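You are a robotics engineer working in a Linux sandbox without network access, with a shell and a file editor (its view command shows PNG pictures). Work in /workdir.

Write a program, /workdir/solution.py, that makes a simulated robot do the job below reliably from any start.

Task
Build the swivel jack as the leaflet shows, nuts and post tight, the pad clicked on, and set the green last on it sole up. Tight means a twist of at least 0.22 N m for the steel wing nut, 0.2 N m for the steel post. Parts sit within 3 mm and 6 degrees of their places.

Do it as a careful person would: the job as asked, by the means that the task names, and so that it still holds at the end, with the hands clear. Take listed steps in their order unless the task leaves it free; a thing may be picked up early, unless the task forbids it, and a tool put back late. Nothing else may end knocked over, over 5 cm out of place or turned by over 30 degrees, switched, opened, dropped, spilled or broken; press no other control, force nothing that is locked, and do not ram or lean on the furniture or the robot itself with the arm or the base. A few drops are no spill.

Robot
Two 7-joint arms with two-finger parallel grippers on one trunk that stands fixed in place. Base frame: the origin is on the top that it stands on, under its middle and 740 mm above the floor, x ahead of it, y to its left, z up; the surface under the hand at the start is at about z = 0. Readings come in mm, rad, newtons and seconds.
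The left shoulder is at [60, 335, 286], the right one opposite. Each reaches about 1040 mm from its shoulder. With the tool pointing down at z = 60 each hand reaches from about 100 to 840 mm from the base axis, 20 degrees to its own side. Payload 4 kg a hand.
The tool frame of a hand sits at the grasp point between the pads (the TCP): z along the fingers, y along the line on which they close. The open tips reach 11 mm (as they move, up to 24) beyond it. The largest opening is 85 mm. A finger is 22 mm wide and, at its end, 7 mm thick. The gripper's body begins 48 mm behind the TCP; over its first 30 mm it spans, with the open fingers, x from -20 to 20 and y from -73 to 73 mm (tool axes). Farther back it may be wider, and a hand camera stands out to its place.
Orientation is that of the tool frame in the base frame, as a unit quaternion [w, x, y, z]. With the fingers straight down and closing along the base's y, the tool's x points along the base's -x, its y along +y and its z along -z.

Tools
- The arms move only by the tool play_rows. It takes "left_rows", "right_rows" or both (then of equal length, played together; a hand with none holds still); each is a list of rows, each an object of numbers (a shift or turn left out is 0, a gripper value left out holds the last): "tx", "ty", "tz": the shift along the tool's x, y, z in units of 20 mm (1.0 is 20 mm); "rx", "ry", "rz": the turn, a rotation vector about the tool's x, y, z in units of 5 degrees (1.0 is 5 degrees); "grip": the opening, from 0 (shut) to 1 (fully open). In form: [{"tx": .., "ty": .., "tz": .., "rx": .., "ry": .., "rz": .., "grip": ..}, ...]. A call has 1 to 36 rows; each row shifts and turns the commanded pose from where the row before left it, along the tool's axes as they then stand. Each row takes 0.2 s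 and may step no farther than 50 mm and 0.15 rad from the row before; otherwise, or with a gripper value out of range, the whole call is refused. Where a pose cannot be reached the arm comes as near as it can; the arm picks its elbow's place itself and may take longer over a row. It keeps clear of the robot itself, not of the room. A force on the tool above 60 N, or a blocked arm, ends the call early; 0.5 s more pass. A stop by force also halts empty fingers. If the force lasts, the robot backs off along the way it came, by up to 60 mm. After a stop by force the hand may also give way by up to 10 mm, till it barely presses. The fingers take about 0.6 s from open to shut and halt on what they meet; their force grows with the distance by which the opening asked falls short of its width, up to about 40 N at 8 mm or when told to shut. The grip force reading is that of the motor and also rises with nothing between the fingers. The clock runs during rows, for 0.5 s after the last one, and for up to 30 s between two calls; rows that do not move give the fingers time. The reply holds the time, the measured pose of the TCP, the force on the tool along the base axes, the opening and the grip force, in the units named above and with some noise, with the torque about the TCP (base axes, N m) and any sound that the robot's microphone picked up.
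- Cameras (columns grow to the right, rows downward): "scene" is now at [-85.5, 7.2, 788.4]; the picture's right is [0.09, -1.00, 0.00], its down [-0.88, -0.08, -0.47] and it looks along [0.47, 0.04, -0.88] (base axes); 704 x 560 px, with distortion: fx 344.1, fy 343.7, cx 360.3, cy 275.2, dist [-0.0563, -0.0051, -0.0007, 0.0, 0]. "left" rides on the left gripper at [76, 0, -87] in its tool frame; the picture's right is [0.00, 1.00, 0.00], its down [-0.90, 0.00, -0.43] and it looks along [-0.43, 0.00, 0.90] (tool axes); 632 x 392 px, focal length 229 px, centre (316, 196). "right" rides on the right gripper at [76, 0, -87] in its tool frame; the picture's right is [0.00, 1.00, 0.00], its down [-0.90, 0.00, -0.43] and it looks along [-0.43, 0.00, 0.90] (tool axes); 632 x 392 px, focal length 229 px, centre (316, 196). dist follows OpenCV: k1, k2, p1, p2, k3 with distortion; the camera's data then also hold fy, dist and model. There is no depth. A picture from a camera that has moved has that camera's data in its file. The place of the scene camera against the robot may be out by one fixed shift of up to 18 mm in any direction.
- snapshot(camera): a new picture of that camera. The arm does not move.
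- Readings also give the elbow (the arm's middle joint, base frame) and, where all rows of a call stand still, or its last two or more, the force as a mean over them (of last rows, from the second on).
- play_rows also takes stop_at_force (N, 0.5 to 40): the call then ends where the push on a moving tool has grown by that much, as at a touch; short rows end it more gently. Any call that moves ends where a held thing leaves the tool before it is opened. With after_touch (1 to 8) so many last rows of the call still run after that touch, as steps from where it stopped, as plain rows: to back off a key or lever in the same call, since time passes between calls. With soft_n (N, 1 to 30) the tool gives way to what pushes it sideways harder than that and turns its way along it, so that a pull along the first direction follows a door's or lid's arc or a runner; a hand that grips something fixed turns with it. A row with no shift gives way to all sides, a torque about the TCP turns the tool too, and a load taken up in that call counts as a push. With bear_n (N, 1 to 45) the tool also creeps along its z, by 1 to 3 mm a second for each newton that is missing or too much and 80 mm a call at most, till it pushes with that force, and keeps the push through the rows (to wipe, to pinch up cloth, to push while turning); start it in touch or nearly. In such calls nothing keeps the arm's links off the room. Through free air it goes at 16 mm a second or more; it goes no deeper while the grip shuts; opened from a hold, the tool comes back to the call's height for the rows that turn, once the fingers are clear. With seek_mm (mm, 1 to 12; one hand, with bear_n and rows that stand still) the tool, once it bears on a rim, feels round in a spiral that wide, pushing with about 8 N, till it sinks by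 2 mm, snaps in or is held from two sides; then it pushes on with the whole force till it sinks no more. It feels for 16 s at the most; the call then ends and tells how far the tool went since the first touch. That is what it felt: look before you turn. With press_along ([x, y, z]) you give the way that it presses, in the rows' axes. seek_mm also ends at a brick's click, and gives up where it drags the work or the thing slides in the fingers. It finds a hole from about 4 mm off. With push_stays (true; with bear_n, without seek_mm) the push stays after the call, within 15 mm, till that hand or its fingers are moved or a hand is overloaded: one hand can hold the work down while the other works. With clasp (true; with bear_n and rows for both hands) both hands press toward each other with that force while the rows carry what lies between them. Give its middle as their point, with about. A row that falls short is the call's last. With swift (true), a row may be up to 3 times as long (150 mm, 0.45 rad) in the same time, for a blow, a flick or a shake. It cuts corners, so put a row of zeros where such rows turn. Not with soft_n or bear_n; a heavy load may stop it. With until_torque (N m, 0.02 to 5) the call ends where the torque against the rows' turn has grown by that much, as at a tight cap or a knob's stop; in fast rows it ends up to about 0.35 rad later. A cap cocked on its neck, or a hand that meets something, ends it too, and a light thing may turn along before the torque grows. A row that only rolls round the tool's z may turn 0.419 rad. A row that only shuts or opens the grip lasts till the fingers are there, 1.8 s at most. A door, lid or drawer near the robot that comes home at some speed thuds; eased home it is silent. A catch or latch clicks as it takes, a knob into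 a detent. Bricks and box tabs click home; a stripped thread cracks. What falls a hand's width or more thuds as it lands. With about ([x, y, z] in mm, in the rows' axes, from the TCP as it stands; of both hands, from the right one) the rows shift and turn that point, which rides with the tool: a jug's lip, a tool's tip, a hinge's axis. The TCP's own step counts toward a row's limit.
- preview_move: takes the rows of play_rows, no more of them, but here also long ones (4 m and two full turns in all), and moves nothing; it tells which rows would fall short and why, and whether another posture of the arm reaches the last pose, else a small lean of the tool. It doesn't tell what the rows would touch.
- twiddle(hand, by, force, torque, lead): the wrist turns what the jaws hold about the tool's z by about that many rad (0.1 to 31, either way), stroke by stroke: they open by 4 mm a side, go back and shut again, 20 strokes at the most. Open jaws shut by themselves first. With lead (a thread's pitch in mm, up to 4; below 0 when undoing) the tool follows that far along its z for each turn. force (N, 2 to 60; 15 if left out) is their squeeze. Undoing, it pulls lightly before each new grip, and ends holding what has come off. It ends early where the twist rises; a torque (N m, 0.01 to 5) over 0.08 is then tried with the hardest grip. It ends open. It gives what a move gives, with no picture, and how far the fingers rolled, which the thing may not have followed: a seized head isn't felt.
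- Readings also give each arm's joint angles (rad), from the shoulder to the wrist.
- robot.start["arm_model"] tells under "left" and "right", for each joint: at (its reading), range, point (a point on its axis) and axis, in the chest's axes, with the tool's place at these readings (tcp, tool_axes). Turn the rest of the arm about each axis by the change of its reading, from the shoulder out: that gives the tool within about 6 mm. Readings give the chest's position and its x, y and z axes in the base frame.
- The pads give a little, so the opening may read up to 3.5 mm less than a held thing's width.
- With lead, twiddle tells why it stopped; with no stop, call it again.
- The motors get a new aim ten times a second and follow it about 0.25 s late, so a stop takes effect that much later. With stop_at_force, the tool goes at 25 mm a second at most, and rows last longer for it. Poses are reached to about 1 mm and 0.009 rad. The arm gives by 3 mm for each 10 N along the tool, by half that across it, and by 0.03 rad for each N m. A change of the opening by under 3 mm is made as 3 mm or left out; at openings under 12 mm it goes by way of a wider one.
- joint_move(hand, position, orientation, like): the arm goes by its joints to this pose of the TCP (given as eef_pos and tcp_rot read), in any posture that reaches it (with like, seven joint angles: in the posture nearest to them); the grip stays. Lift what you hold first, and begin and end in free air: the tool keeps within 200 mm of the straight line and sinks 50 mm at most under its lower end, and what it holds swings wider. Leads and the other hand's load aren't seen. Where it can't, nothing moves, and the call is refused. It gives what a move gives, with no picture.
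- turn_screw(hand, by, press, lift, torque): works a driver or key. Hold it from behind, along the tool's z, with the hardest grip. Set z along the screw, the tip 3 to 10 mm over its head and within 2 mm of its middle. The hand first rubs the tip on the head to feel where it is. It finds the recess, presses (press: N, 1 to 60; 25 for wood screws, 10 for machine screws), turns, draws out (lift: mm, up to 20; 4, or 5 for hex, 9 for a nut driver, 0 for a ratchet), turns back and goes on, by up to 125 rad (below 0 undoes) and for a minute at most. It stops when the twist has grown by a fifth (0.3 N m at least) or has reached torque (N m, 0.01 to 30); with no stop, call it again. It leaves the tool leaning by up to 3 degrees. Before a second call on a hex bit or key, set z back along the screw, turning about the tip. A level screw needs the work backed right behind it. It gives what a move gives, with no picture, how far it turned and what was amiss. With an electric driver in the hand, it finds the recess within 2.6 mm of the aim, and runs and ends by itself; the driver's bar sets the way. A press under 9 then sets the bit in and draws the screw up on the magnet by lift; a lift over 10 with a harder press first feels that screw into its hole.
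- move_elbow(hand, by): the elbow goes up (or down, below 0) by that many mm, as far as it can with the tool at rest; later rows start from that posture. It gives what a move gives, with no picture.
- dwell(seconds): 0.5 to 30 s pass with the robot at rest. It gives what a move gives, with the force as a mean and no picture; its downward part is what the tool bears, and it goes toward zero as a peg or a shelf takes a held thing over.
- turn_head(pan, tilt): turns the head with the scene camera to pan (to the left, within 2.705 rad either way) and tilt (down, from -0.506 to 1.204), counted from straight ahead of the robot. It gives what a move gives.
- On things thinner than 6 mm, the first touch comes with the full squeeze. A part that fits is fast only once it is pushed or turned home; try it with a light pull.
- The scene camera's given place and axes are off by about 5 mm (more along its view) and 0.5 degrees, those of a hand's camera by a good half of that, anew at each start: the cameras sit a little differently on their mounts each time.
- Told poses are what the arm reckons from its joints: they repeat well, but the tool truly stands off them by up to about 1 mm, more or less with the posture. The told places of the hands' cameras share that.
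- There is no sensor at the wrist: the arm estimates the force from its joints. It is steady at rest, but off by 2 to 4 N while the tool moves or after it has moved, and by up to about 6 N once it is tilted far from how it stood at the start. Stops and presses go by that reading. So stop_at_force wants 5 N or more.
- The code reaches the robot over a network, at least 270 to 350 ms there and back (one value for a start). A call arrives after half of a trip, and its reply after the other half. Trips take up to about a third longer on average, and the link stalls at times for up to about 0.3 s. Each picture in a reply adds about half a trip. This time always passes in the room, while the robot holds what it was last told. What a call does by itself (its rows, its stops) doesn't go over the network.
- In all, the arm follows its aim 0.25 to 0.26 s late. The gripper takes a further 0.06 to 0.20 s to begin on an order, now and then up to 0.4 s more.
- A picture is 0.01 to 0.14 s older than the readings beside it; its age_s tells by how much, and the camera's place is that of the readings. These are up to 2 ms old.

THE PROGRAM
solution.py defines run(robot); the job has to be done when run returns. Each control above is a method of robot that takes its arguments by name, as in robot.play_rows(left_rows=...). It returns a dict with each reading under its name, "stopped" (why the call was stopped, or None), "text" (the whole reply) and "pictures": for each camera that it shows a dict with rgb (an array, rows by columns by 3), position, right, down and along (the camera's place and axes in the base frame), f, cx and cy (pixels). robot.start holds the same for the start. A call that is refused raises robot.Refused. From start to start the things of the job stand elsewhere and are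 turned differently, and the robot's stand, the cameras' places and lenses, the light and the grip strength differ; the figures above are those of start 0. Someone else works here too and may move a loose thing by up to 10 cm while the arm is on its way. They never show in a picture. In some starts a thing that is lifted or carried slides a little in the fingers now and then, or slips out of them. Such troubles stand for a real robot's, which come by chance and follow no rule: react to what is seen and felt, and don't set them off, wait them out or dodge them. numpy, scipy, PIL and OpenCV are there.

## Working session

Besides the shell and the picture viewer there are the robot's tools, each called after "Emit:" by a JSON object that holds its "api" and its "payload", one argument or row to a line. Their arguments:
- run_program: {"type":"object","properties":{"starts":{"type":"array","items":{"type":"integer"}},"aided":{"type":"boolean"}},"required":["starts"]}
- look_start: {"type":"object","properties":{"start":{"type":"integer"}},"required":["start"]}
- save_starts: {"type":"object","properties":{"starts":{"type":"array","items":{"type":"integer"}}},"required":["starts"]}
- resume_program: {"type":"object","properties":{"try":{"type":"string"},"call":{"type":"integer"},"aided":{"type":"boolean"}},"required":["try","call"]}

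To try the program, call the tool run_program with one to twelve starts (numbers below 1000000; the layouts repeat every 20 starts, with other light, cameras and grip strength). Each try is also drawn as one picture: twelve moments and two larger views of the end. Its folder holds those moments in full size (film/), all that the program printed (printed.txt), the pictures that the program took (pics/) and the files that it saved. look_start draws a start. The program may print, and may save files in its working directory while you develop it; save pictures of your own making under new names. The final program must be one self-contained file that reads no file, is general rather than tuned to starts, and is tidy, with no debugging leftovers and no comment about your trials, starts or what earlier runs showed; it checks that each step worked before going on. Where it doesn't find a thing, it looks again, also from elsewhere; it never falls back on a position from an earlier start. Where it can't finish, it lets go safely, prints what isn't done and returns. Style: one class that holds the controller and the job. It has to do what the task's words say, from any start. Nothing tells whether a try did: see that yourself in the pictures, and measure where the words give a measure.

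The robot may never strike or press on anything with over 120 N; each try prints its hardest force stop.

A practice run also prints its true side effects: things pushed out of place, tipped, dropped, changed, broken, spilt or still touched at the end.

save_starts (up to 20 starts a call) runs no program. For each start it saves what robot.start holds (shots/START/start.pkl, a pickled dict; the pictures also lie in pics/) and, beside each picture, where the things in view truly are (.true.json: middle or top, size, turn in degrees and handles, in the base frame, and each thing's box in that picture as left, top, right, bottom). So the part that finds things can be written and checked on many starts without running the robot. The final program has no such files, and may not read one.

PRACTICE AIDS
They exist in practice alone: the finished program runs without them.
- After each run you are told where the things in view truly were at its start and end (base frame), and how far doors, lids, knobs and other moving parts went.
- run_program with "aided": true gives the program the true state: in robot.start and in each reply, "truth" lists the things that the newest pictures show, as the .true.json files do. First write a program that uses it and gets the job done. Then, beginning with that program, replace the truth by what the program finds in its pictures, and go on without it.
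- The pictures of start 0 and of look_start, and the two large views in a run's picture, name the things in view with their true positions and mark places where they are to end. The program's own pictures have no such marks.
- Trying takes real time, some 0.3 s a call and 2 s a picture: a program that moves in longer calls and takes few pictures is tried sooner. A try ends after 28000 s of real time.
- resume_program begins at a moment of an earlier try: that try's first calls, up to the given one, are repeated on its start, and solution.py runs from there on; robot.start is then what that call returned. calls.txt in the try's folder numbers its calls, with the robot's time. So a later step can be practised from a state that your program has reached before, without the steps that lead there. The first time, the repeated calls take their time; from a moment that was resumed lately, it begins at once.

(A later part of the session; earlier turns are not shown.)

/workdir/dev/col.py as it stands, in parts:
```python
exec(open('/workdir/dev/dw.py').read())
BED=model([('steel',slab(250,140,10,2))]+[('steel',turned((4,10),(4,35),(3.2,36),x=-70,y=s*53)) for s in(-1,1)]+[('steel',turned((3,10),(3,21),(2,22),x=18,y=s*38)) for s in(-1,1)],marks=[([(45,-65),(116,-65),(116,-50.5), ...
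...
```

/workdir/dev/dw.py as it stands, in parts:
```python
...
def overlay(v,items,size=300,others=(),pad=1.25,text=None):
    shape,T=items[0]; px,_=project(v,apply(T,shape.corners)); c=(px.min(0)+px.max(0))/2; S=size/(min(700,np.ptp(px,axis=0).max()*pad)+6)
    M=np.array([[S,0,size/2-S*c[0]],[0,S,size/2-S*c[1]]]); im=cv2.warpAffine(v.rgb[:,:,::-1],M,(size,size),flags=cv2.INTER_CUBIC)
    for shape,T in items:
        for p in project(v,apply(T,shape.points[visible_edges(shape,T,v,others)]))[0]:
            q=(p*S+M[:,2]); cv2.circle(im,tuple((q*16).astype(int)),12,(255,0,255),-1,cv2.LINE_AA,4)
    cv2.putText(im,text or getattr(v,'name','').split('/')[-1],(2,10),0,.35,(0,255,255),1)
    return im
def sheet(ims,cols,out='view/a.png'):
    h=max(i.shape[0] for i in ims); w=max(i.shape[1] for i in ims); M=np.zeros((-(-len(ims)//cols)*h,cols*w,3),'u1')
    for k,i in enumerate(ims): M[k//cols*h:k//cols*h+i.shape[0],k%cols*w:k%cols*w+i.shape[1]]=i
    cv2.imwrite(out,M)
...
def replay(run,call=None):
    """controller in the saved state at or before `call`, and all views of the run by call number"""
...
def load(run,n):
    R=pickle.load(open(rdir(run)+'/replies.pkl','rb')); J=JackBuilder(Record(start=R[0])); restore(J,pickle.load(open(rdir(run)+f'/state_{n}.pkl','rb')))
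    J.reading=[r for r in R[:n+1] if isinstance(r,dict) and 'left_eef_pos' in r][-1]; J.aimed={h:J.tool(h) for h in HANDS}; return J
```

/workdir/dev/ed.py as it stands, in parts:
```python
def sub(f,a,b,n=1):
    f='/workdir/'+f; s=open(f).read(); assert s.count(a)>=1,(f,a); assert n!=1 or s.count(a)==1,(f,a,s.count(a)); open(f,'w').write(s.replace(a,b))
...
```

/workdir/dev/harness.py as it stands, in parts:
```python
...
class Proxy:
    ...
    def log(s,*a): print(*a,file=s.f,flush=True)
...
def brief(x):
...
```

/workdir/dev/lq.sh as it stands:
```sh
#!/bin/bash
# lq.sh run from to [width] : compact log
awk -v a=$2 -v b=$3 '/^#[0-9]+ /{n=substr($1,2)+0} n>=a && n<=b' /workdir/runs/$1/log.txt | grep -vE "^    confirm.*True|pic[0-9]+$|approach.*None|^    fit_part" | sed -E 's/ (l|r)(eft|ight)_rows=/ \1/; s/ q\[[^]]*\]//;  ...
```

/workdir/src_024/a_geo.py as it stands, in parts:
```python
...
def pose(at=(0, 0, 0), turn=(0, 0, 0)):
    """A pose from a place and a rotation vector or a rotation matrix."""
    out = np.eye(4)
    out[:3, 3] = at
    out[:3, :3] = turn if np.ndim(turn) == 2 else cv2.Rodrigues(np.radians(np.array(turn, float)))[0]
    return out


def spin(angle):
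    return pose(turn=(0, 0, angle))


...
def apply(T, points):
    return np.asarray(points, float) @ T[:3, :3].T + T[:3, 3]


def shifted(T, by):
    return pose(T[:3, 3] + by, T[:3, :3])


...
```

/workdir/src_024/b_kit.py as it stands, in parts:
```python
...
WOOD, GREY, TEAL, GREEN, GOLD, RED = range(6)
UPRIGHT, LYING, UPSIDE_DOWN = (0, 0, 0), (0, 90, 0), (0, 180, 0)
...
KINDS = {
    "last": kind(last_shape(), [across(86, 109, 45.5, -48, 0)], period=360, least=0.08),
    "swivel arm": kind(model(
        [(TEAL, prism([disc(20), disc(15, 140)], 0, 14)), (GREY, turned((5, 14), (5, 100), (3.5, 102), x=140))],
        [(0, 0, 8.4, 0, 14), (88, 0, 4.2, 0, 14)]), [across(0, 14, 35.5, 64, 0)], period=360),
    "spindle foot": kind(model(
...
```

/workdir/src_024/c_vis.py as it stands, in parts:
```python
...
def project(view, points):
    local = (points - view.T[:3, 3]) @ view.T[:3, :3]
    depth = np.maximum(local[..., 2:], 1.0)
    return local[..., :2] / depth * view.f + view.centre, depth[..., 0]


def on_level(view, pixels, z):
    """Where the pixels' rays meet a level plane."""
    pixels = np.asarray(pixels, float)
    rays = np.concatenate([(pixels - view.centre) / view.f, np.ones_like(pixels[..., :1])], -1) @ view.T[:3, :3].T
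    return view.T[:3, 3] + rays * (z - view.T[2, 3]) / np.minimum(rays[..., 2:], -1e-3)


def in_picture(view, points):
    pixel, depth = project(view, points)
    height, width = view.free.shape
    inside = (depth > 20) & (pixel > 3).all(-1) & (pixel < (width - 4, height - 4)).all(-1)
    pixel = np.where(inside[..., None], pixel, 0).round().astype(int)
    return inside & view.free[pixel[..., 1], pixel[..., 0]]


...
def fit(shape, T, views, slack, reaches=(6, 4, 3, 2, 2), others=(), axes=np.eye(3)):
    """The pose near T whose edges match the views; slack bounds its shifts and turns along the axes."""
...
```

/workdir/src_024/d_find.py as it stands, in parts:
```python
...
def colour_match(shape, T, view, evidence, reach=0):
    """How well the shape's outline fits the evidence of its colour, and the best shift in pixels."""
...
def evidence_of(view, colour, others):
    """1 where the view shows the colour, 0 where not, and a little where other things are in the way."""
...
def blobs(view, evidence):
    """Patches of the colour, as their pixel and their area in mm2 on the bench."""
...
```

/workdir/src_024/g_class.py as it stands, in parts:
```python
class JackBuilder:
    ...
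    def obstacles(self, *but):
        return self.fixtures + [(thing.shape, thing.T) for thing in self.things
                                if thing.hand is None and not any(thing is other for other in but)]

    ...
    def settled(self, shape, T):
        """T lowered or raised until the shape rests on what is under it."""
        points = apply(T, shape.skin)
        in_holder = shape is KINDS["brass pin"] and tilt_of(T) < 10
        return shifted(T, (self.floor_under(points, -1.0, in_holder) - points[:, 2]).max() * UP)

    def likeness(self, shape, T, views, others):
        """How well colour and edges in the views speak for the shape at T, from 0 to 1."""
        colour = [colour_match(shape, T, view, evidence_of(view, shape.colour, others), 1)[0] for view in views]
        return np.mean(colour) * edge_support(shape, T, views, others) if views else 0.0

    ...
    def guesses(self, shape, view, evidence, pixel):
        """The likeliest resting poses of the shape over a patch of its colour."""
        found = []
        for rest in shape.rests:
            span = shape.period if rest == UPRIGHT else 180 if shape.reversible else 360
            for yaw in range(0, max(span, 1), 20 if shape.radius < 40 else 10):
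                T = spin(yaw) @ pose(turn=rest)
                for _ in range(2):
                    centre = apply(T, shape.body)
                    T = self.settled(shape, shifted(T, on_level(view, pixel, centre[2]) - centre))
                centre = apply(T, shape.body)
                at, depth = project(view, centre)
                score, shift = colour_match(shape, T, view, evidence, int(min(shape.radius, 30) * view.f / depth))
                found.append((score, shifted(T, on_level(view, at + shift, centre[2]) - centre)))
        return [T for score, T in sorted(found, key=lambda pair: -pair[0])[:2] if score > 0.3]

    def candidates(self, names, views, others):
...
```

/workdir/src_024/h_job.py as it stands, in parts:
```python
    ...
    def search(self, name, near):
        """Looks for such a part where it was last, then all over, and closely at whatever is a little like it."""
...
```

```bash
cd /workdir && cat dev/harness.py dev/dw.py
```

```text
# ---- dev harness
import pickle, time, traceback, sys
np.set_printoptions(suppress=True, precision=1, linewidth=220)
def rv(T): return np.r_[T[:3,3],np.degrees(Rotation.from_matrix(T[:3,:3]).as_rotvec())]
class Proxy:
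    def __init__(s, robot, base=0):
        s.r=robot; s.pics=0; s.h='left'; s.start=robot.start; s.Refused=robot.Refused; s.n=base; s.rec=[s.strip(robot.start)]; s.f=open('log.txt','w'); s.t=robot.start.get('time_s',0); s.cpu=time.process_time()
    def strip(s,o): return {k:({c:{a:b for a,b in p.items() if a!='rgb'} for c,p in v.items()} if k=='pictures' else v) for k,v in o.items()}
    def log(s,*a): print(*a,file=s.f,flush=True)
    def __getattr__(s,name):
        def f(**kw):
            cpu=time.process_time()-s.cpu
            try: o=getattr(s.r,name)(**kw)
            except s.Refused as e: s.n+=1; s.log('REFUSED',name,e); s.rec.append(str(e)); raise
            s.rec.append(s.strip(o)); s.cpu=time.process_time()
            s.n+=1; s.rec[-1]['kw']=kw; s.rec[-1]['name']=name
            h=s.h=kw.get('hand') or ('left' if 'left_rows' in kw else 'right' if 'right_rows' in kw else s.h); opt={k:(len(v) if k.endswith('rows') else v) for k,v in kw.items() if k not in('position','orientation','like','press_along')}
            if h+'_eef_pos' in o:
                s.t=o['time_s']; extra=[l for l in o['text'].split('\n') if not l.startswith(('left_','right_','left joints','right joints','time_s','chest','head','truth'))]
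                s.log(f"#{s.n} t{s.t:.0f} c{cpu:.0f} {name if name!='play_rows' else ''} {' '.join(f'{k}={v}' for k,v in opt.items())} p{o[h+'_eef_pos']} F{o[h+'_wrist_force']} M{o[h+'_moment']} w{o[h+'_gripper_width']} g{o[h+'_grasp_force']} q{np.round(o[h+'_joint angles'],1).tolist()}",' '.join(extra).replace("the force on the tool changed by as much as was asked; the commanded pose now lies on the row's line, as far along as the tool got","FORCE")[:330])
            elif name=='snapshot': s.pics+=1; s.log(f'#{s.n} c{cpu:.0f} pic{s.pics}')
            elif 'every row is in' not in o['text']: s.log(f"#{s.n} c{cpu:.1f} {name} {opt}", o['text'][:200].replace('\n',' ') if name!='snapshot' and 'every row is in' not in o['text'] else '')
            return o
        return f
def state_of(J):
    def th(t): return {k:v for k,v in vars(t).items() if k not in('shape','views')}
    return dict(mount=J.mount,wood=J.wood,home=J.fixtures[-1][1],things=[th(t) for t in J.things])
def restore(J,st):
    J.mount,J.wood=st['mount'],st['wood']; J.set_out(shifted(st['home'],2*UP)); J.things=[Record(**t,shape=KINDS.get(t['name'],BED),views=[]) for t in st['things']]; J.bed=J.things[0]
    if J.bed.T[2,3]<13:
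        J.move_bed(shifted(J.bed.T,2*UP)); J.mount={k:m@pose((0,0,-2*(k in HANDS))) for k,m in J.mount.items()}
    for t in J.things:
        t.score=getattr(t,'score',1.0)
        if t.hand: J.held[t.hand]=t
def brief(x):
    if isinstance(x,np.ndarray) and x.shape==(4,4): return str(rv(x))
    if isinstance(x,Record):
        if hasattr(x,'name') and hasattr(x,'T'): return f"<{x.name} {rv(x.T)} s{getattr(x,'score',0):.2f}>"
        if hasattr(x,'grip'): return f"<plan {x.hand} c{x.cost:.1f} at{rv(x.at)[:3]} lean{tilt_of(x.grip@pose(turn=(0,180,0))):.0f} slant{tilt_of(x.at@pose(turn=(0,180,0))):.0f} open{x.opening}>"
        return '.'
    if isinstance(x,(float,np.floating)): return f'{x:.2f}'
    if isinstance(x,(list,tuple)): return '['+' '.join(map(brief,x[:4]))+']'
    return str(x)[:40]
def instrument(J,P):
    def wrap(name):
        g=getattr(J,name)
        def f(*a,**k):
            before={id(t):(t.T,getattr(t,'in_hand',None)) for t in J.things}; bed=J.bed.T if J.bed else None
            ob=getattr(a[1],'on_bed',None) if name=='refit' else None
            if name=='regard': t=J.held[a[0]]; o,os_=t.in_hand,t.seems
            washeld=name=='put_down' and J.held[a[0]]
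            r=g(*a,**k); extra=''
            if name=='regard':
                sup,S=J.seeming(a[0],t.seems,a[1],(3,2,2)); mid=t.shape.middle
                P.log(f"    regard {t.name} {'SLID' if t.in_hand is not o else 'still'} {apply(S,mid)-apply(os_,mid)} turn {(os_[:3,:3]@turn_between(os_,S))[1]:.1f} sup {sup:.2f}"); return r
            if name=='note_held':
                t=a[1]; P.log(f"    held {t.name} w{t.width} in_hand {apply(t.in_hand,t.shape.middle)} seems {apply(t.seems,t.shape.middle)-apply(t.in_hand,t.shape.middle)} turn {(t.in_hand[:3,:3]@turn_between(t.in_hand,t.seems))[1]:.1f}"); return r
            if name in('untwist','unroll') and not r: return r
            if name=='put_down' and not washeld: return r
            if name=='refit_bed': P.log(f"    refit_bed {(J.bed.T-bed)[:3,3]} yaw{yaw_between(bed,J.bed.T):.2f} sup{edge_support(BED,J.bed.T,[a[0]],J.obstacles(J.bed)+J.carried()):.2f} {r}"); return r
            if name=='pinpoint': P.log(f"    pinpoint moved {(r[0]-a[2])[:3,3]} share(tool) {J.tool(a[0])[:3,:3].T@r[1]} sup{edge_support(a[1],r[0],[a[3]],a[4]()):.2f}"); return r
            if name=='lower': P.log(f"    lower h={J.height_over(a[0],a[1]):.1f} of {a[2]} off(tool) {(J.tool(a[0])[:3,:3].T@(J.tool(a[0])-a[1])[:3,3])[:2]}"); return r
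            if name=='refit':
                if a[1] is not J.bed: P.log(f"    refit {a[1].name} {(a[1].T-J.bed.T@ob)[:3,3]} sup{edge_support(a[1].shape,a[1].T,[a[0]],J.in_front_of(a[1])):.2f}")
                return r
            if name=='sight_last':
                t=J.held[a[0]]; T=J.tool(a[0])@t.in_hand; tr=[x for x in J.reading.get('truth',[]) if x['name']=='green last']
                P.log(f"    sight_last {r} moved hole {apply(t.in_hand,(LAST_HOLE,0,109))-apply(before[id(t)][1],(LAST_HOLE,0,109))} turn {turn_between(before[id(t)][1],t.in_hand)} centre {apply(T,t.shape.middle)} yaw {heading(T[:3,0]):.1f} tilt {tilt_of(T):.1f} pin {a[1].on.T[:3,3]}",[(x['centre'],x['yaw'],x['tilt']) for x in tr]); return r
            if name=='confirm': extra=f"by {a[0].T[:3,3]-before[id(a[0])][0][:3,3]}"
            if name=='spot': extra=' '.join(brief(t) for t in J.things if id(t) not in before)
            if name!='spot' or extra: P.log('   ',name,' '.join(map(brief,a)) if name not in('refit','spot') else '','->',brief(r),extra)
            if name in STEPS: pickle.dump(state_of(J),open(f'state_{P.n}.pkl','wb')); P.log('=====',name,brief(a[0]) if a else '',f'done at call {P.n} t {P.t}')
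            return r
        setattr(J,name,f)
    for name in TRACED+STEPS:
        if hasattr(J,name): wrap(name)
LAYOUTS={0: [444, 119, 295], 1: [482, 251, 311], 2: [369, 75, 325], 3: [442, 125, 253], 4: [433, 156, 294], 5: [407, 214, 299], 6: [364, 96, 340], 7: [438, 142, 349], 8: [413, 201, 346], 9: [458, -46, 360], 10: [470, 274, 328], 11: [468, 276, 257], 12: [411, 207, 313], 13: [422, 182, 284], 14: [404, 221, 332], 15: [449, 98, 317], 16: [460, -15, 361], 17: [456, 296, 343], 18: [443, 123, 280], 19: [435, 150, 355]}
def layout(P): return min(LAYOUTS,key=lambda n:np.abs(np.array(LAYOUTS[n])-P.start['left_eef_pos']).sum())
STEPS=['survey','fit_part','set_last']
TRACED=['spot','confirm','approach','take','regard','refit','lower','slide_in','seated','untwist','hand_over','screw_on','click_on','start_in','lock_arm','shift','press_wings','unroll','note_held','put_down','set_down','holds_fast','tighten','shun','refit_bed','pinpoint','twist','find_bed_again','perch','rescue','sight_last','ease_on']
def run(robot):
    P=Proxy(robot,RESUME[0] if RESUME else 0); J=JackBuilder(P); instrument(J,P)
    try:
        if RESUME: restore(J,pickle.loads(RESUME[1]))
        script(J,P)
    except Exception:
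        P.log(traceback.format_exc()); print(traceback.format_exc()[-300:])
    finally:
        pickle.dump(state_of(J),open(f'state_{P.n}.pkl','wb')); pickle.dump(P.rec,open('replies.pkl','wb')); P.log('end',P.n,'cpu',time.process_time())
import sys,glob,json,pickle,time;sys.path.append('/workdir/dev')
import os; os.chdir('/workdir')
_s=''.join(open(_f).read() for _f in sorted(glob.glob('/workdir/src/[a-k]_*.py'))); open('/tmp/all.py','w').write(_s); exec(compile(_s,'/tmp/all.py','exec'))
import cam
np.set_printoptions(suppress=True,precision=2,linewidth=200)
def mkview(p):
    c=cam.load(p); R=np.column_stack([c['right'],c['down'],c['along']]); R=Rotation.from_matrix(R).as_matrix()
    v=Record(name=p,rgb=c['rgb'],T=pose(c['position'],R),f=c['f'],centre=np.array([c['cx']-.5,c['cy']-.5])); v.told=v.T.copy()
    v.tones=cv2.GaussianBlur(np.sqrt(c['rgb'].astype('f4')/255),(0,0),.6)
    free=np.ones(c['rgb'].shape[:2],np.uint8)
    cv2.fillPoly(free,[np.array([[0,392],[0,380],[85,302],[150,285],[212,225],[250,225],[250,270],[228,310],[228,345],[405,345],[405,310],[385,270],[385,225],[430,225],[490,285],[550,300],[632,370],[632,392]])],0)
    v.free=free>0
    return v
def views(run,cam_): return [mkview(f[:-4]) for f in sorted(glob.glob(f'runs/{run}/pics/*_{cam_}.png'))]
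def asc(v): return dict(position=v.T[:3,3],right=v.T[:3,0],down=v.T[:3,1],along=v.T[:3,2],f=v.f,cx=v.centre[0]+.5,cy=v.centre[1]+.5,rgb=v.rgb)
def overlay(v,items,size=300,others=(),pad=1.25,text=None):
    shape,T=items[0]; px,_=project(v,apply(T,shape.corners)); c=(px.min(0)+px.max(0))/2; S=size/(min(700,np.ptp(px,axis=0).max()*pad)+6)
    M=np.array([[S,0,size/2-S*c[0]],[0,S,size/2-S*c[1]]]); im=cv2.warpAffine(v.rgb[:,:,::-1],M,(size,size),flags=cv2.INTER_CUBIC)
    for shape,T in items:
        for p in project(v,apply(T,shape.points[visible_edges(shape,T,v,others)]))[0]:
            q=(p*S+M[:,2]); cv2.circle(im,tuple((q*16).astype(int)),12,(255,0,255),-1,cv2.LINE_AA,4)
    cv2.putText(im,text or getattr(v,'name','').split('/')[-1],(2,10),0,.35,(0,255,255),1)
    return im
def sheet(ims,cols,out='view/a.png'):
    h=max(i.shape[0] for i in ims); w=max(i.shape[1] for i in ims); M=np.zeros((-(-len(ims)//cols)*h,cols*w,3),'u1')
    for k,i in enumerate(ims): M[k//cols*h:k//cols*h+i.shape[0],k%cols*w:k%cols*w+i.shape[1]]=i
    cv2.imwrite(out,M)
def rv(T): return np.r_[T[:3,3],np.degrees(Rotation.from_matrix(T[:3,:3]).as_rotvec())]
def truth(n):
    T={}
    for f in glob.glob(f'shots/{n%20}/pics/*.true.json'):
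        for x in json.load(open(f))['things']: T[(x['name'],tuple(x['centre']))]=x
    return list(T.values())
def truebed(n):
    p=[t for t in truth(n) if t['name']=='brass last pin'][0]['centre']; return pose((p[0]-186.9,p[1]+189.9,14),(0,0,-90))
def near(V,P,n,dmax=300):
    out=[(np.linalg.norm(v.T[:3,3]-P),i) for i,v in enumerate(V) if unhidden(v,P+box((-12,12),(-12,12),(0,)),()).all()]
    return [V[i] for d,i in sorted(out)[:n] if d<dmax]
exec(open('/workdir/dev/harness.py').read())
NAMES={'spindle foot':'spindle foot','steel washer':'washer','index block':'index block','brass bearing ring':'bearing ring','swivel arm':'swivel arm','black collar':'collar','brass last pin':'brass pin','red index pin':'index pin','long toe sleeve':'sleeve','yellow spacer':'spacer','toe saddle':'saddle','green last':'last','steel wing nut':'wing nut','steel post':'post','rubber toe pad':'pad'}
def rdir(run): return glob.glob(f'/workdir/runs/{run}*')[0] if '_start' not in run else '/workdir/runs/'+run
def replay(run,call=None):
    """controller in the saved state at or before `call`, and all views of the run by call number"""
    d=rdir(run); R=pickle.load(open(d+'/replies.pkl','rb')); J=JackBuilder(Record(start=R[0]))
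    ns=sorted(int(f.split('_')[-1][:-4]) for f in glob.glob(d+'/state_*.pkl')); base=ns[-1]-len(R)+1
    n=ns[0] if call is None else max([k for k in ns if k<=call] or ns[:1]); restore(J,pickle.load(open(f'{d}/state_{n}.pkl','rb')))
    snaps=[i for i,r in enumerate(R) if isinstance(r,dict) and i and r.get('name','snapshot' if r.get('pictures') else '')=='snapshot']
    files=sorted(glob.glob(d+'/pics/*.png'))[-len(snaps):] if snaps else []; V={}
    for i,r in enumerate(R):
        if isinstance(r,dict) and 'left_eef_pos' in r: J.reading=r
        if i in snaps:
            f=files[snaps.index(i)]; h=f.split('_')[-1][:-4]; c=dict(r['pictures'][h]); c['rgb']=cam.load(f[:-4])['rgb']; v=J.view_of(h,c); v.rgb=c['rgb']; v.name=f'#{i+base} {h}'; v.hand=h; v.tool=J.tool(h) if h in HANDS else None; v.reading=J.reading; V[i+base]=v
    return J,V
def compare(J,n):
    out=[]
    for t in truth(n):
        if t['name'] not in NAMES: continue
        c=[(np.linalg.norm(apply(x.T,x.shape.middle)-t['centre']),x) for x in J.things if x.name==NAMES[t['name']]]
        if not c: out.append(f"{t['name']} MISSING {t['centre']}"); continue
        d,x=min(c,key=lambda a:a[0]); tl=tilt_of(x.T)
        if d>2.5 or abs(tl-t['tilt'])>5 or x.score<.25: out.append(f"{x.name} d{d:.1f} tilt {tl:.0f}/{t['tilt']} s{x.score:.2f}")
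    return out
def load(run,n):
    R=pickle.load(open(rdir(run)+'/replies.pkl','rb')); J=JackBuilder(Record(start=R[0])); restore(J,pickle.load(open(rdir(run)+f'/state_{n}.pkl','rb')))
    J.reading=[r for r in R[:n+1] if isinstance(r,dict) and 'left_eef_pos' in r][-1]; J.aimed={h:J.tool(h) for h in HANDS}; return J
```

```bash
cd /workdir && cat > /tmp/a.py <<'E'
exec(open('/workdir/dev/dw.py').read())
J,V=replay('024_start48',279)
ims=[]
S=KINDS['wing nut']; T=pose((216,-168,12),(0,0,89))
for n in sorted(V):
    if 300<n<345:
        ims.append(overlay(V[n],[(S,T)],250,pad=2.2,text=f'{n} {J.likeness(S,fit(S,T,[V[n]],(9,9,.1,.1,.1,20)),[V[n]],J.obstacles()):.2f}'))
T=pose((179.8,476.4,30.8),(110.1,-108.9,-31))
for n in sorted(V):
    if 383<n<395: ims.append(overlay(V[n],[(S,T)],250,pad=3))
sheet(ims,5)
for t in J.things: print(brief(t),t.built)
print([ (x['name'],x['centre'],x['yaw'],x['tilt']) for x in V[310].reading['truth'] if 'nut' in x['name']])
E
python3 /tmp/a.py
```

```text
<bed [251.2 112.9  14.   -0.    0.  -90. ] s1.00> True
<last [453.2 506.1  12.2   0.   -0.   61.7] s0.44> False
<swivel arm [449.9 117.6  12.2  -0.   -0.  115.8] s0.50> False
<spindle foot [251.5 183.   24.    0.   -0.   89.5] s0.36> True
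<saddle [ 473.9 -223.2   12.2    0.     0.    -0.2] s0.24> False
<index pin [ 397.    28.9   21.2  121.    12.6 -121. ] s0.51> False
<pad [ 361.3 -223.8   12.2    0.    -0.     0.7] s0.38> False
<spacer [ 254.3 -301.1   12.2   -0.    -0.     1.9] s0.51> False
<spacer [ 294.4 -176.4   12.1   -0.     0.    -6.4] s0.43> False
<bearing ring [  15.2 -203.    -0.    -0.     0.    -0.1] s0.43> False
<brass pin [438.3 -78.   12.2   0.   -0.   -6. ] s0.31> False
<sleeve [ 420.5 -290.8   12.2   -0.     0.     0.3] s0.46> False
<washer [197.6 183.3  34.    0.   -0.  -15.1] s0.38> True
<post [304.2 -57.   12.2  -0.   -0.    3.5] s0.38> False
<washer [304.5 183.2  34.   -0.    0.   -0.5] s0.42> True
<index block [250.7  94.8  24.    0.   -0.   90. ] s0.30> True
<collar [160.1 -75.1   8.   -1.8 -29.9   5.1] s0.39> False
<wing nut [ 198.1  183.    38.    -0.     0.  -122. ] s0.34> True
[('steel wing nut', [216.0, -168.0, 23.0], 89.0, 0), ('steel wing nut', [198.0, 183.0, 48.0], 57.0, 0)]
```

View /workdir/view/a.png

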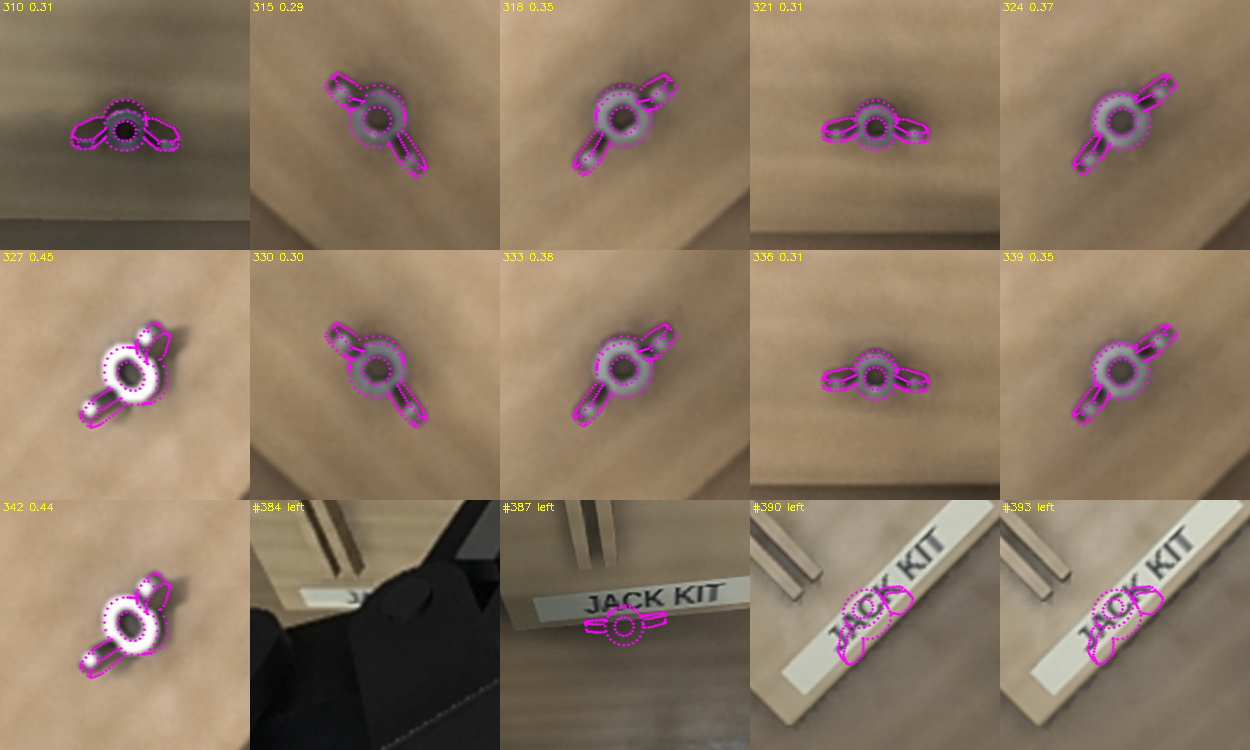

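```bash
cd /workdir && cat > /tmp/a.py <<'E'
exec(open('/workdir/dev/dw.py').read())
J,V=replay('024_start48',279)
S=KINDS['wing nut']; T0=pose((216,-168,12),(0,0,89))
for n in (310,315,318,321,324,327):
    view=V[n]; ev=evidence_of(view,GREY,J.obstacles())
    bl=[(p,a) for p,a in blobs(view,ev) if np.linalg.norm(on_level(view,p,20)[:2]-(216,-168))<30]
    print(n,bl)
    for pixel,area in bl[:1]:
        out=[]
        for rest in S.rests:
            found=[]
            span = S.period if rest == UPRIGHT else 360
            for yaw in range(0,span,20):
                T = spin(yaw) @ pose(turn=rest)
                for _ in range(2):
                    centre = apply(T, S.body)
                    T = J.settled(S, shifted(T, on_level(view, pixel, centre[2]) - centre))
                centre = apply(T, S.body)
                at, depth = project(view, centre)
                score, shift = colour_match(S, T, view, ev, int(min(S.radius, 30) * view.f / depth))
                found.append((score,yaw,shifted(T, on_level(view, at + shift, centre[2]) - centre)))
            s,y,T=max(found,key=lambda a:a[0]); T=fit(S, T, [view], (9, 9, 0.1, 0.1, 0.1, 20), (5, 3, 2))
            out.append(f'{s:.2f}@{y}->{J.likeness(S,T,[view],J.obstacles()):.2f}')
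        print('   ',out)
# ortho map of the board from survey views
def ortho(v,z=12):
    xs,ys=np.meshgrid(np.arange(-450,450,.7),np.arange(260,-130,-.7)); P=apply(J.fixtures[1][1],np.c_[xs.ravel(),ys.ravel(),0*xs.ravel()])
    px,_=project(v,P); ok=in_picture(v,P); im=cv2.remap(v.rgb[:,:,::-1],px[:,0].reshape(xs.shape).astype('f4'),px[:,1].reshape(xs.shape).astype('f4'),cv2.INTER_LINEAR)
    return np.where(ok.reshape(xs.shape)[...,None],im.astype('f4'),np.nan)
M=np.nanmedian([ortho(V[n]) for n in sorted(V) if n<36 or n>340 and n<400],axis=0); cv2.imwrite('view/a.png',np.nan_to_num(M).astype('u1'))
E
python3 /tmp/a.py 2>&1 | grep -v Warn
```

```text
310 [(array([322.9, 201.8]), np.float64(375.43783206027507))]
    ['0.48@280->0.07', '0.45@60->0.06', '0.40@280->0.08', '0.57@20->0.08', '0.52@80->0.32']
315 [(array([311. , 157.7]), np.float64(402.1487800198124))]
    ['0.45@300->0.08', '0.43@240->0.07', '0.34@120->0.04', '0.60@280->0.12', '0.52@80->0.29']
318 [(array([322.5, 158.4]), np.float64(426.426846277951))]
    ['0.46@300->0.08', '0.50@60->0.08', '0.37@240->0.06', '0.66@260->0.14', '0.62@80->0.35']
321 [(array([317. , 159.4]), np.float64(422.8844146741089))]
    ['0.50@300->0.11', '0.48@240->0.09', '0.39@260->0.07', '0.64@280->0.14', '0.59@80->0.31']
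324 [(array([340.5, 199.6]), np.float64(438.45851625802374))]
    ['0.48@300->0.09', '0.48@240->0.10', '0.34@300->0.06', '0.68@280->0.12', '0.59@80->0.36']
327 [(array([220.9,  88.2]), np.float64(507.89081113989914))]
    ['0.56@320->0.11', '0.51@60->0.10', '0.41@320->0.08', '0.78@100->0.20', '0.61@100->0.22']
```

View /workdir/view/a.png

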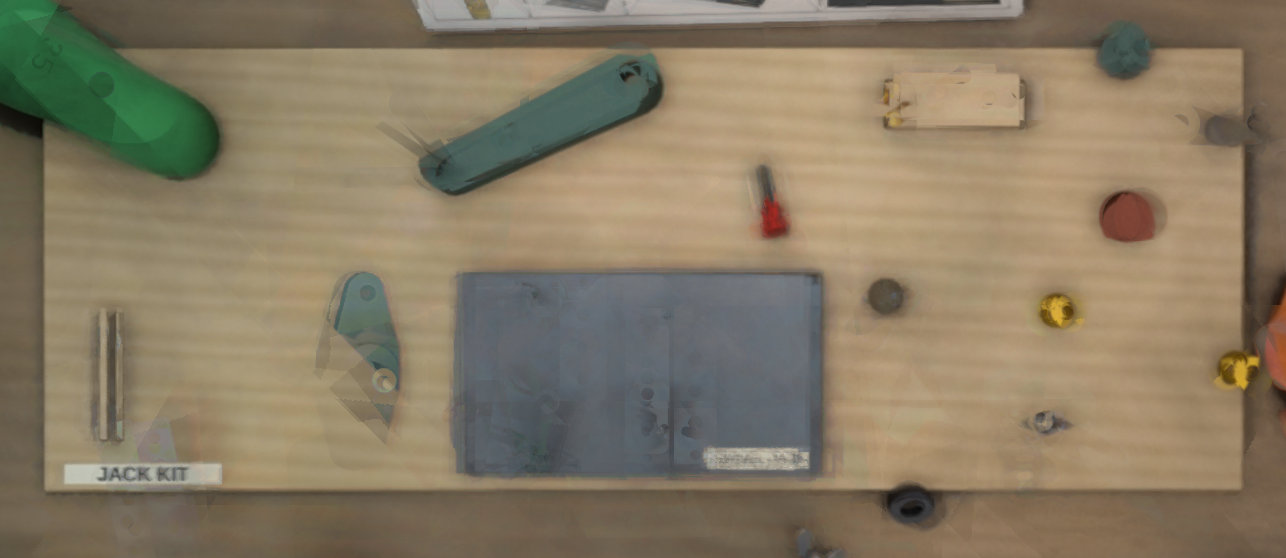

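```bash
cd /workdir && grep "=====" runs/024_start44/log.txt | head -8; dev/lq.sh 024_start44 130 440 150 | grep -E "spot|approach|take|shift|confirm|press_w|set_down|held|put_down|screw_on|=====|twist" | head -90
```

```text
===== survey  done at call 35 t 59.6
===== fit_part index block done at call 97 t 151.8
===== fit_part spindle foot done at call 113 t 174.9
===== fit_part washer done at call 129 t 204.3
===== fit_part washer done at call 156 t 251.2
===== fit_part wing nut done at call 292 t 586.7
===== fit_part wing nut done at call 520 t 1193.8
===== fit_part bearing ring done at call 540 t 1236.4
 approach <washer [222.7 534.6 20.2 -1.7] s0.53> . -> <plan left c2.4 at[222.8 535.3 39.8] lean0 slant0 open40> 
 held washer w21.8 in_hand [-0. 0.2 17.3] seems [-0.5 -0. 0.4] turn 0.0
 take -> True 
===== fit_part washer done at call 156 t 251.2
 untwist left 2.30 -> True 
 press_wings left <wing nut [232. -26.2 24.1 113.7 -40. -23.6] s0.38> -> True 
 approach <wing nut [231.4 -26.1 24.4 115.2 -42. -23.8] s0.41> . -> <plan left c6.0 at[221. -38.4 38.4] lean90 slant31 open56> 
 held wing nut w38.1 in_hand [3.7 0.1 19.7] seems [0.2 0. -0.2] turn 0.9
 take -> True 
 set_down left . [421.3 233.4 34. 64.9 -112.4 32.9] -> True 
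 confirm <wing nut [412.3 218.3 12.2 -30.1] s0.41> . -> False by [0. 0. 0.]
 press_wings left <wing nut [274.4 -91.8 24.1 19. 147.8 87.1] s0.37> -> True 
 approach <wing nut [270.9 -91.5 24.4 15.3 151.1 85.5] s0.42> . -> <plan left c6.3 at[274.1 -75.6 38.4] lean90 slant31 open56> 
 held wing nut w38.1 in_hand [3.6 0. 20.3] seems [0.6 0. -0.7] turn 0.9
 take -> True 
 set_down left . [224.1 -82.9 34.4 -144.4 -38.6 -73.3] -> True 
 approach <wing nut [233.2 -80.1 12.2 125.5] s0.36> . -> <plan right c1.6 at[233. -80.4 40.5] lean0 slant0 open56> 
 held wing nut w37.7 in_hand [0.6 -0.3 18. ] seems [0.3 -0. -0.6] turn -0.3
 take -> True 
 twist right -> 0.47 
 screw_on right . [198.8 232.8 66.1 -23.4 -178.5 -0. ] -> True 
===== fit_part wing nut done at call 292 t 586.7
 spot -> None <brass pin [438.6 -24.2 12.2 -4. ] s0.25>
 untwist right 2.30 -> True 
 spot -> None <wing nut [417.9 224.3 37.3 -171.3 25.1 30.2] s0.22>
 spot -> None <wing nut [418.1 223.2 37.3 -165.6 36.8 27.8] s0.28>
 held wing nut w16.6 in_hand [-1.9 -0.5 9.1] seems [-3. 0.6 2.3] turn -5.5
 put_down left -> None 
 shift <wing nut [293.7 -26.1 24.4 -120.3 15. -8.5] s0.28> -> None 
 spot -> None <wing nut [309.7 1.9 12.2 167. ] s0.54>
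 approach <wing nut [309.7 2.2 12.1 167.3] s0.41> . -> <plan right c1.7 at[309.7 2.2 40.4] lean0 slant0 open56> 
 take -> False 
 spot -> None <wing nut [240.3 5.3 36.5 -175.9 17.8 24.1] s0.37>
 held wing nut w16.6 in_hand [-2. 1.2 10.5] seems [5.6 -0.7 -6.3] turn 1.3
 put_down left -> None 
 shift <wing nut [236.2 -85.5 24.4 -121. 2.9 -1.6] s0.37> -> None 
 spot -> None <wing nut [238.5 -73.9 34.3 162.1 -20.7 -13.4] s0.25>
 spot -> None <wing nut [238.4 -74.1 34.2 162.6 -24. -12.9] s0.24>
 held wing nut w16.6 in_hand [0.1 1. 13.7] seems [2.9 0. -3.5] turn 1.0
 put_down left -> None 
 shift <wing nut [238.1 -68.3 24.4 119.5 -21.4 -12.1] s0.24> -> None 
 spot -> None <wing nut [234.4 -92.8 36.2 -170.5 17. 19.8] s0.24>
 spot -> None <wing nut [233.7 -89.2 34.5 160. -20.3 -15.8] s0.24>
 held wing nut w16.6 in_hand [1. -1.3 12.7] seems [0.4 0.2 0.6] turn 2.1
 put_down right -> None 
 shift <wing nut [238.2 -68.8 24.4 119.7 -20.1 -11.4] s0.24> -> None 
 spot -> None <wing nut [232.9 -89.6 12.2 165.6] s0.41>
```

```bash
cd /workdir && cat dev/ed.py; cat > /tmp/e.py <<'E'
exec(open('/workdir/dev/ed.py').read())
sub(G,'''        """The likeliest resting poses of the shape over a patch of its colour."""
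        found = []
        for rest in shape.rests:
            span = shape.period if rest == UPRIGHT else 180 if shape.reversible else 360
''','''        """The likeliest poses of the shape over a patch of its colour, for each way in which it may rest."""
        best = []
        for rest in shape.rests:
            span, found = shape.period if rest in (UPRIGHT, UPSIDE_DOWN) else 180 if shape.reversible else 360, []
''')
sub(G,'''        return [T for score, T in sorted(found, key=lambda pair: -pair[0])[:2] if score > 0.3]
''','''            found.sort(key=lambda pair: -pair[0])
            best += [(score - 0.1 * k, T) for k, (score, T) in enumerate(found[:2]) if score > 0.3]
        return [T for score, T in best if score > max(score for score, _ in best) - 0.2]
''')
E
python3 /tmp/e.py
cat > dev/drops.py <<'E'
import pickle,glob,sys,re,numpy as np
for d in sorted(glob.glob('/workdir/runs/0[12][0-9]_start*')):
    if d.split('/')[-1][:3]<sys.argv[1]: continue
    try: R=pickle.load(open(d+'/replies.pkl','rb'))
    except Exception: continue
    n=0; held=None
    for l in open(d+'/log.txt'):
        m=re.match(r'#(\d+) ',l)
        if m: n=int(m[1])
        m=re.match(r'    held (.*) w[\d.]+ in_hand',l)
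        if m: held=(m[1],n)
        m=re.search(r'p\[(.*?)\].* w(\d+\.\d) g(\d+\.\d)',l)
        if m and held and float(m[2])<2 and float(m[3])>10:
            print(d.split('/')[-1],held,n,'p',m[1],'left' if 'left the tool' in l else '','thud' if 'thud' in l else ''); held=None
        elif m and held and float(m[3])<3: held=None
E
python3 dev/drops.py 015
```

```text
def sub(f,a,b,n=1):
    f='/workdir/'+f; s=open(f).read(); assert s.count(a)>=1,(f,a); assert n!=1 or s.count(a)==1,(f,a,s.count(a)); open(f,'w').write(s.replace(a,b))
def span(f,a,b,new):
    f='/workdir/'+f; s=open(f).read(); i=s.index(a); j=s.index(b,i) if b else len(s); open(f,'w').write(s[:i]+new+s[j:])
A,K,C,D,E,G,H,I,B=('src/'+n+'.py' for n in 'a_geo b_kit c_vis d_find e_arm g_class h_job i_put k_build'.split())
015_start5 ('wing nut', 133) 136 p 315.1, -113.9, 72.8 left 
015_start5 ('wing nut', 186) 197 p 198.4, 234.7, 86.5  
015_start6 ('wing nut', 167) 176 p 249.5, 181.1, 117.7 left 
019_start36 ('index block', 46) 49 p 253.8, 247.1, 134.6 left 
019_start36 ('wing nut', 200) 203 p 375.5, 211.6, 70.6 left 
019_start36 ('wing nut', 289) 292 p 383.9, -92.8, 146.8 left 
022_start51 ('washer', 95) 98 p 237.2, 449.0, 141.0 left thud
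022_start53 ('wing nut', 158) 161 p 218.2, -131.0, 69.0 left 
022_start53 ('bearing ring', 427) 430 p 211.7, -130.8, 92.5 left 
022_start53 ('bearing ring', 465) 468 p 301.4, 183.3, 140.8 left 
022_start53 ('bearing ring', 503) 504 p 304.1, 195.4, 104.4 left 
022_start53 ('bearing ring', 521) 522 p 151.2, -153.5, 64.3 left 
022_start53 ('post', 614) 615 p 297.4, -71.9, 77.7 left 
022_start56 ('swivel arm', 389) 390 p 476.3, -38.4, 77.3 left 
024_start40 ('post', 456) 457 p 127.2, -87.6, 65.8 left 
024_start42 ('wing nut', 164) 165 p 336.1, -72.0, 77.6 left 
024_start47 ('index block', 45) 48 p 299.6, 160.6, 132.6 left 
```

```bash
cd /workdir && dev/lq.sh 022_start53 420 580 150 | grep -vE "^#[0-9]+ t[0-9]+ +(snapshot|preview)" | grep -vE "w8[45]\.[0-9] $|refit_bed" | head -90
```

```text
#420 t878 r22 p[333.2,-638.4,289.0] F[2.8,0.8,-1.2] Mz-0.17 w46.1 
 approach <bearing ring [91.9 -181.1 -0. -2.3] s0.47> . -> <plan left c1.1 at[91.9 -181.1 24.6] lean0 slant0 open58> 
#425 t888 l15 sf=9 p[91.4,-181.7,25.1] F[0.7,-0.6,-0.5] Mz0.08 w58.3 
#426 t890 l1 p[91.5,-181.8,25.7] F[1.4,0.0,0.4] Mz0.11 w38.4 
 held bearing ring w38.4 in_hand [0.8 0.3 21.2] seems [-1.1 0. 1.6] turn -1.3
#428 t892 l3 p[91.8,-181.6,65.4] F[1.1,-0.3,-1.2] Mz-0.09 w38.4 
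 take -> True 
#430 t894 l12 p[211.7,-130.8,92.5] F[0.7,0.4,-0.7] Mz0.07 w0.0 r4 the held thing left the tool
#431 t896 l5 p[211.6,-131.0,92.6] F[-0.3,-0.4,-0.6] Mz0.14 w0.0 
 unroll left -> True 
#433 t899 l10 p[300.1,184.1,142.0] F[0.5,0.4,-0.5] Mz0.1 w0.0 
#434 t900 l1 p[300.1,183.5,141.8] F[0.6,-0.3,-0.5] Mz0.13 w0.0 
#436 t902 l1 p[301.4,182.9,144.8] F[1.2,0.7,-1.0] Mz0.01 w56.4 
 perch left <bearing ring [300.8 183.7 116.6 -0.1 0. -0.1] s0.47> . -> [300.7 183.6 40.8 -2.2 -0.2 -89.6] 
 refit bearing ring [-0.1 -0.1 0. ] sup0.25
 refit bearing ring [-0.1 -0.2 -0. ] sup0.31
 seated <bearing ring [300.3 183.4 41.9 -89.6] s0.47> left [300.5 183.5 41.8 -89.6] -> False 
#443 t907 l3 p[300.9,183.6,144.5] F[0.8,0.0,-0.5] Mz-0.02 w56.4 
 perch left <bearing ring [300.3 183.4 41.9 -89.6] s0.47> . -> [300.7 183.9 40.7 -2.1 0. -89.5] 
 refit bearing ring [-0.1 -0.1 0. ] sup0.24
 refit bearing ring [-0.2 -0.2 -0. ] sup0.33
 seated <bearing ring [300.1 183.4 41.9 -89.5] s0.47> left [300.4 183.7 41.9 -89.5] -> False 
#450 t913 l3 p[300.4,183.3,145.3] F[1.0,0.2,-0.7] Mz-0.04 w56.4 
 perch left <bearing ring [300.1 183.4 41.9 -89.5] s0.47> . -> [300.9 184.1 40.6 -2.3 -0.2 -89.9] 
 refit bearing ring [-0.2 -0.2 0. ] sup0.25
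 refit bearing ring [-0.2 -0.2 -0. ] sup0.33
 seated <bearing ring [300.2 183.5 41.9 -89.9] s0.47> left [300.7 184. 41.8 -89.9] -> False 
 rescue left <bearing ring [300.2 183.5 41.9 -89.9] s0.47> . -> False 
 approach <bearing ring [300.2 182.8 33.9 -96.7] s0.04> . -> <plan left c1.8 at[300.2 182.8 58.5] lean0 slant0 open51> 
#463 t928 l14 sf=9 p[299.5,183.2,57.9] F[0.9,-0.5,0.6] Mz0.11 w51.1 
#464 t930 l1 p[300.1,182.8,58.4] F[0.4,-1.1,0.7] Mz0.15 w39.1 
 held bearing ring w39.1 in_hand [0.3 -0.1 20. ] seems [-1.1 -0. 1.8] turn -1.3
#466 t931 l3 p[297.9,183.6,96.8] F[1.0,-3.5,-24.9] Mz-0.04 w38.9 
 take -> True 
#468 t933 l1 p[301.4,183.3,140.8] F[0.9,-0.9,0.6] Mz0.11 w0.0 r1 the held thing left the tool
#469 t934 l1 p[301.1,183.3,140.9] F[0.9,0.1,1.1] Mz0.11 w0.0 
#471 t936 l1 p[300.8,184.0,145.6] F[0.6,0.3,0.0] Mz0.11 w57.6 
 perch left <bearing ring [301.1 183.6 116.9 0. ] s0.04> . -> [303.9 197.2 41. -1.5 -1.1 -91.6] 
 refit bearing ring [0.1 ] sup0.26
 refit bearing ring [-0. 0.1 -0. ] sup0.29
 seated <bearing ring [303.8 197.2 41.9 -91.6] s0.04> left [303.8 197. 41.8 -91.6] -> False 
#478 t941 l3 p[303.5,196.7,146.0] F[0.5,-0.4,0.0] Mz0.11 w57.1 
 perch left <bearing ring [303.8 197.2 41.9 -91.6] s0.04> . -> [303.9 196.9 40.6 -2. -1.6 -91.1] 
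 refit bearing ring [0.1 -0.2 0. ] sup0.26
 refit bearing ring [-0. 0. -0.] sup0.28
 seated <bearing ring [303.8 196.8 41.9 -91.2] s0.04> left [303.7 196.7 41.9 -91.1] -> False 
#485 t946 l3 p[303.6,197.0,145.3] F[0.6,-0.5,-0.9] Mz0.08 w57.1 
 perch left <bearing ring [303.8 196.8 41.9 -91.2] s0.04> . -> [303.6 196.5 43.6 -1. -0.7 -91.2] 
 refit bearing ring [0. -0.3 0. ] sup0.28
 refit bearing ring [-0. -0. -0.] sup0.27
 seated <bearing ring [303.8 196.5 41.9 -91.2] s0.04> left [303.5 196.6 41.8 -91.2] -> False 
 rescue left <bearing ring [303.8 196.5 41.9 -91.2] s0.04> . -> False 
 approach <bearing ring [303.3 196.3 33.9 -89.9] s0.07> . -> <plan left c1.2 at[303.3 196.3 58.5] lean0 slant0 open58> 
#501 t965 l15 sf=9 p[302.8,196.6,59.1] F[1.1,-0.8,-0.7] Mz0.05 w58.3 
#502 t966 l1 p[303.2,196.5,58.9] F[1.7,-1.6,-0.3] Mz0.0 w38.9 
 held bearing ring w38.9 in_hand [-0.1 0.2 21.1] seems [0.3 -0. -0.5] turn -0.3
#504 t969 l3 p[304.1,195.4,104.4] F[1.4,0.2,0.2] Mz0.07 w0.0 r3 the held thing left the tool
#505 t970 l1 p[303.9,195.6,104.5] F[1.2,0.1,0.2] Mz0.09 w0.0 
 take -> False 
 spot -> None <bearing ring [151.8 -153.6 -0. 1.7] s0.55>
 approach <bearing ring [150.9 -153.8 -0. 4.9] s0.63> . -> <plan left c1.1 at[150.9 -153.8 24.5] lean0 slant0 open58> 
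#519 t988 l14 sf=9 p[150.6,-153.4,24.1] F[1.4,-1.4,0.3] Mz0.0 w58.1 
#520 t990 l1 p[150.8,-153.5,24.6] F[1.2,-1.8,-0.1] Mz-0.01 w40.1 
 held bearing ring w40.1 in_hand [0.4 -0.2 20.3] seems [-1. 0. 1.4] turn -1.0
#522 t991 l3 p[151.2,-153.5,64.3] F[0.7,0.0,0.2] Mz0.01 w0.0 r3 the held thing left the tool
#523 t992 l1 p[151.2,-153.6,64.2] F[0.6,0.0,0.3] Mz-0.01 w0.0 
 take -> False 
#525 t998 l19 p[334.4,639.9,289.2] F[1.1,-1.9,-0.2] Mz0.08 w0.0 
 spot -> None <bearing ring [151.4 -156.4 -0. 1.4] s0.62>
 approach <bearing ring [151.2 -156. -0. 2.4] s0.59> . -> <plan right c2.2 at[153.1 -154.2 26.3] lean12 slant12 open58> 
#533 t1010 r14 sf=9 p[153.0,-154.1,25.6] F[1.4,-0.4,1.4] Mz0.12 w58.1 
#534 t1012 r1 p[152.1,-155.2,25.6] F[1.6,0.4,0.9] Mz0.05 w38.9 
 held bearing ring w38.9 in_hand [2.6 -0.2 21.7] seems [-0.7 0. 0.9] turn -0.7
#536 t1014 r3 p[152.8,-154.4,65.7] F[2.3,0.3,-2.7] Mz-0.11 w38.9 
 take -> True 
#538 t1017 r9 p[305.1,195.9,142.1] F[0.9,0.4,-1.3] Mz0.06 w38.9 
 regard bearing ring SLID [-1.7 0.6 0.9] turn -0.0 sup 0.67
 refit spindle foot [0. 0.1 -0. ] sup0.43
#540 t1019 r3 p[308.6,198.6,110.5] F[1.0,-0.5,-1.4] Mz-0.04 w38.9 
#541 t1022 r14 sf=9 p[308.1,199.5,67.6] F[0.5,0.8,1.0] Mz0.05 w38.9 
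 lower h=-0.5 of 39 off(tool) [-0.3 -0.1]
 slide_in right . [308.5 199.3 68.1 -175.6 25.3 17.9] -> True 
#542 t1024 r1 p[308.2,199.4,67.3] F[0.9,0.6,-0.1] Mz0.16 w48.0 
#543 t1026 r5 p[308.3,199.2,151.1] F[0.7,0.3,-0.9] Mz-0.05 w48.0 
 refit bearing ring [0.5 -0.2 -0. ] sup0.64
 seated <bearing ring [305.3 200.1 41.8 -61.1] s0.59> right [304.9 200. 41.9 -61.1] -> True 
===== fit_part bearing ring done at call 544 t 1025.5
 approach <swivel arm [448.6 186.8 11.7 -0. -0.1 -88.5] s0.41> . -> <plan right.6 at[450.3 122.8 36.9] lean0 slant0 open53.5> 
#549 t1035 r14 sf=9 p[450.4,123.1,36.2] F[2.1,1.1,0.0] Mz-0.01 w54.0 
#550 t1037 r1 p[450.3,122.8,36.3] F[2.0,-0.3,1.0] Mz-0.2 w36.5 
```

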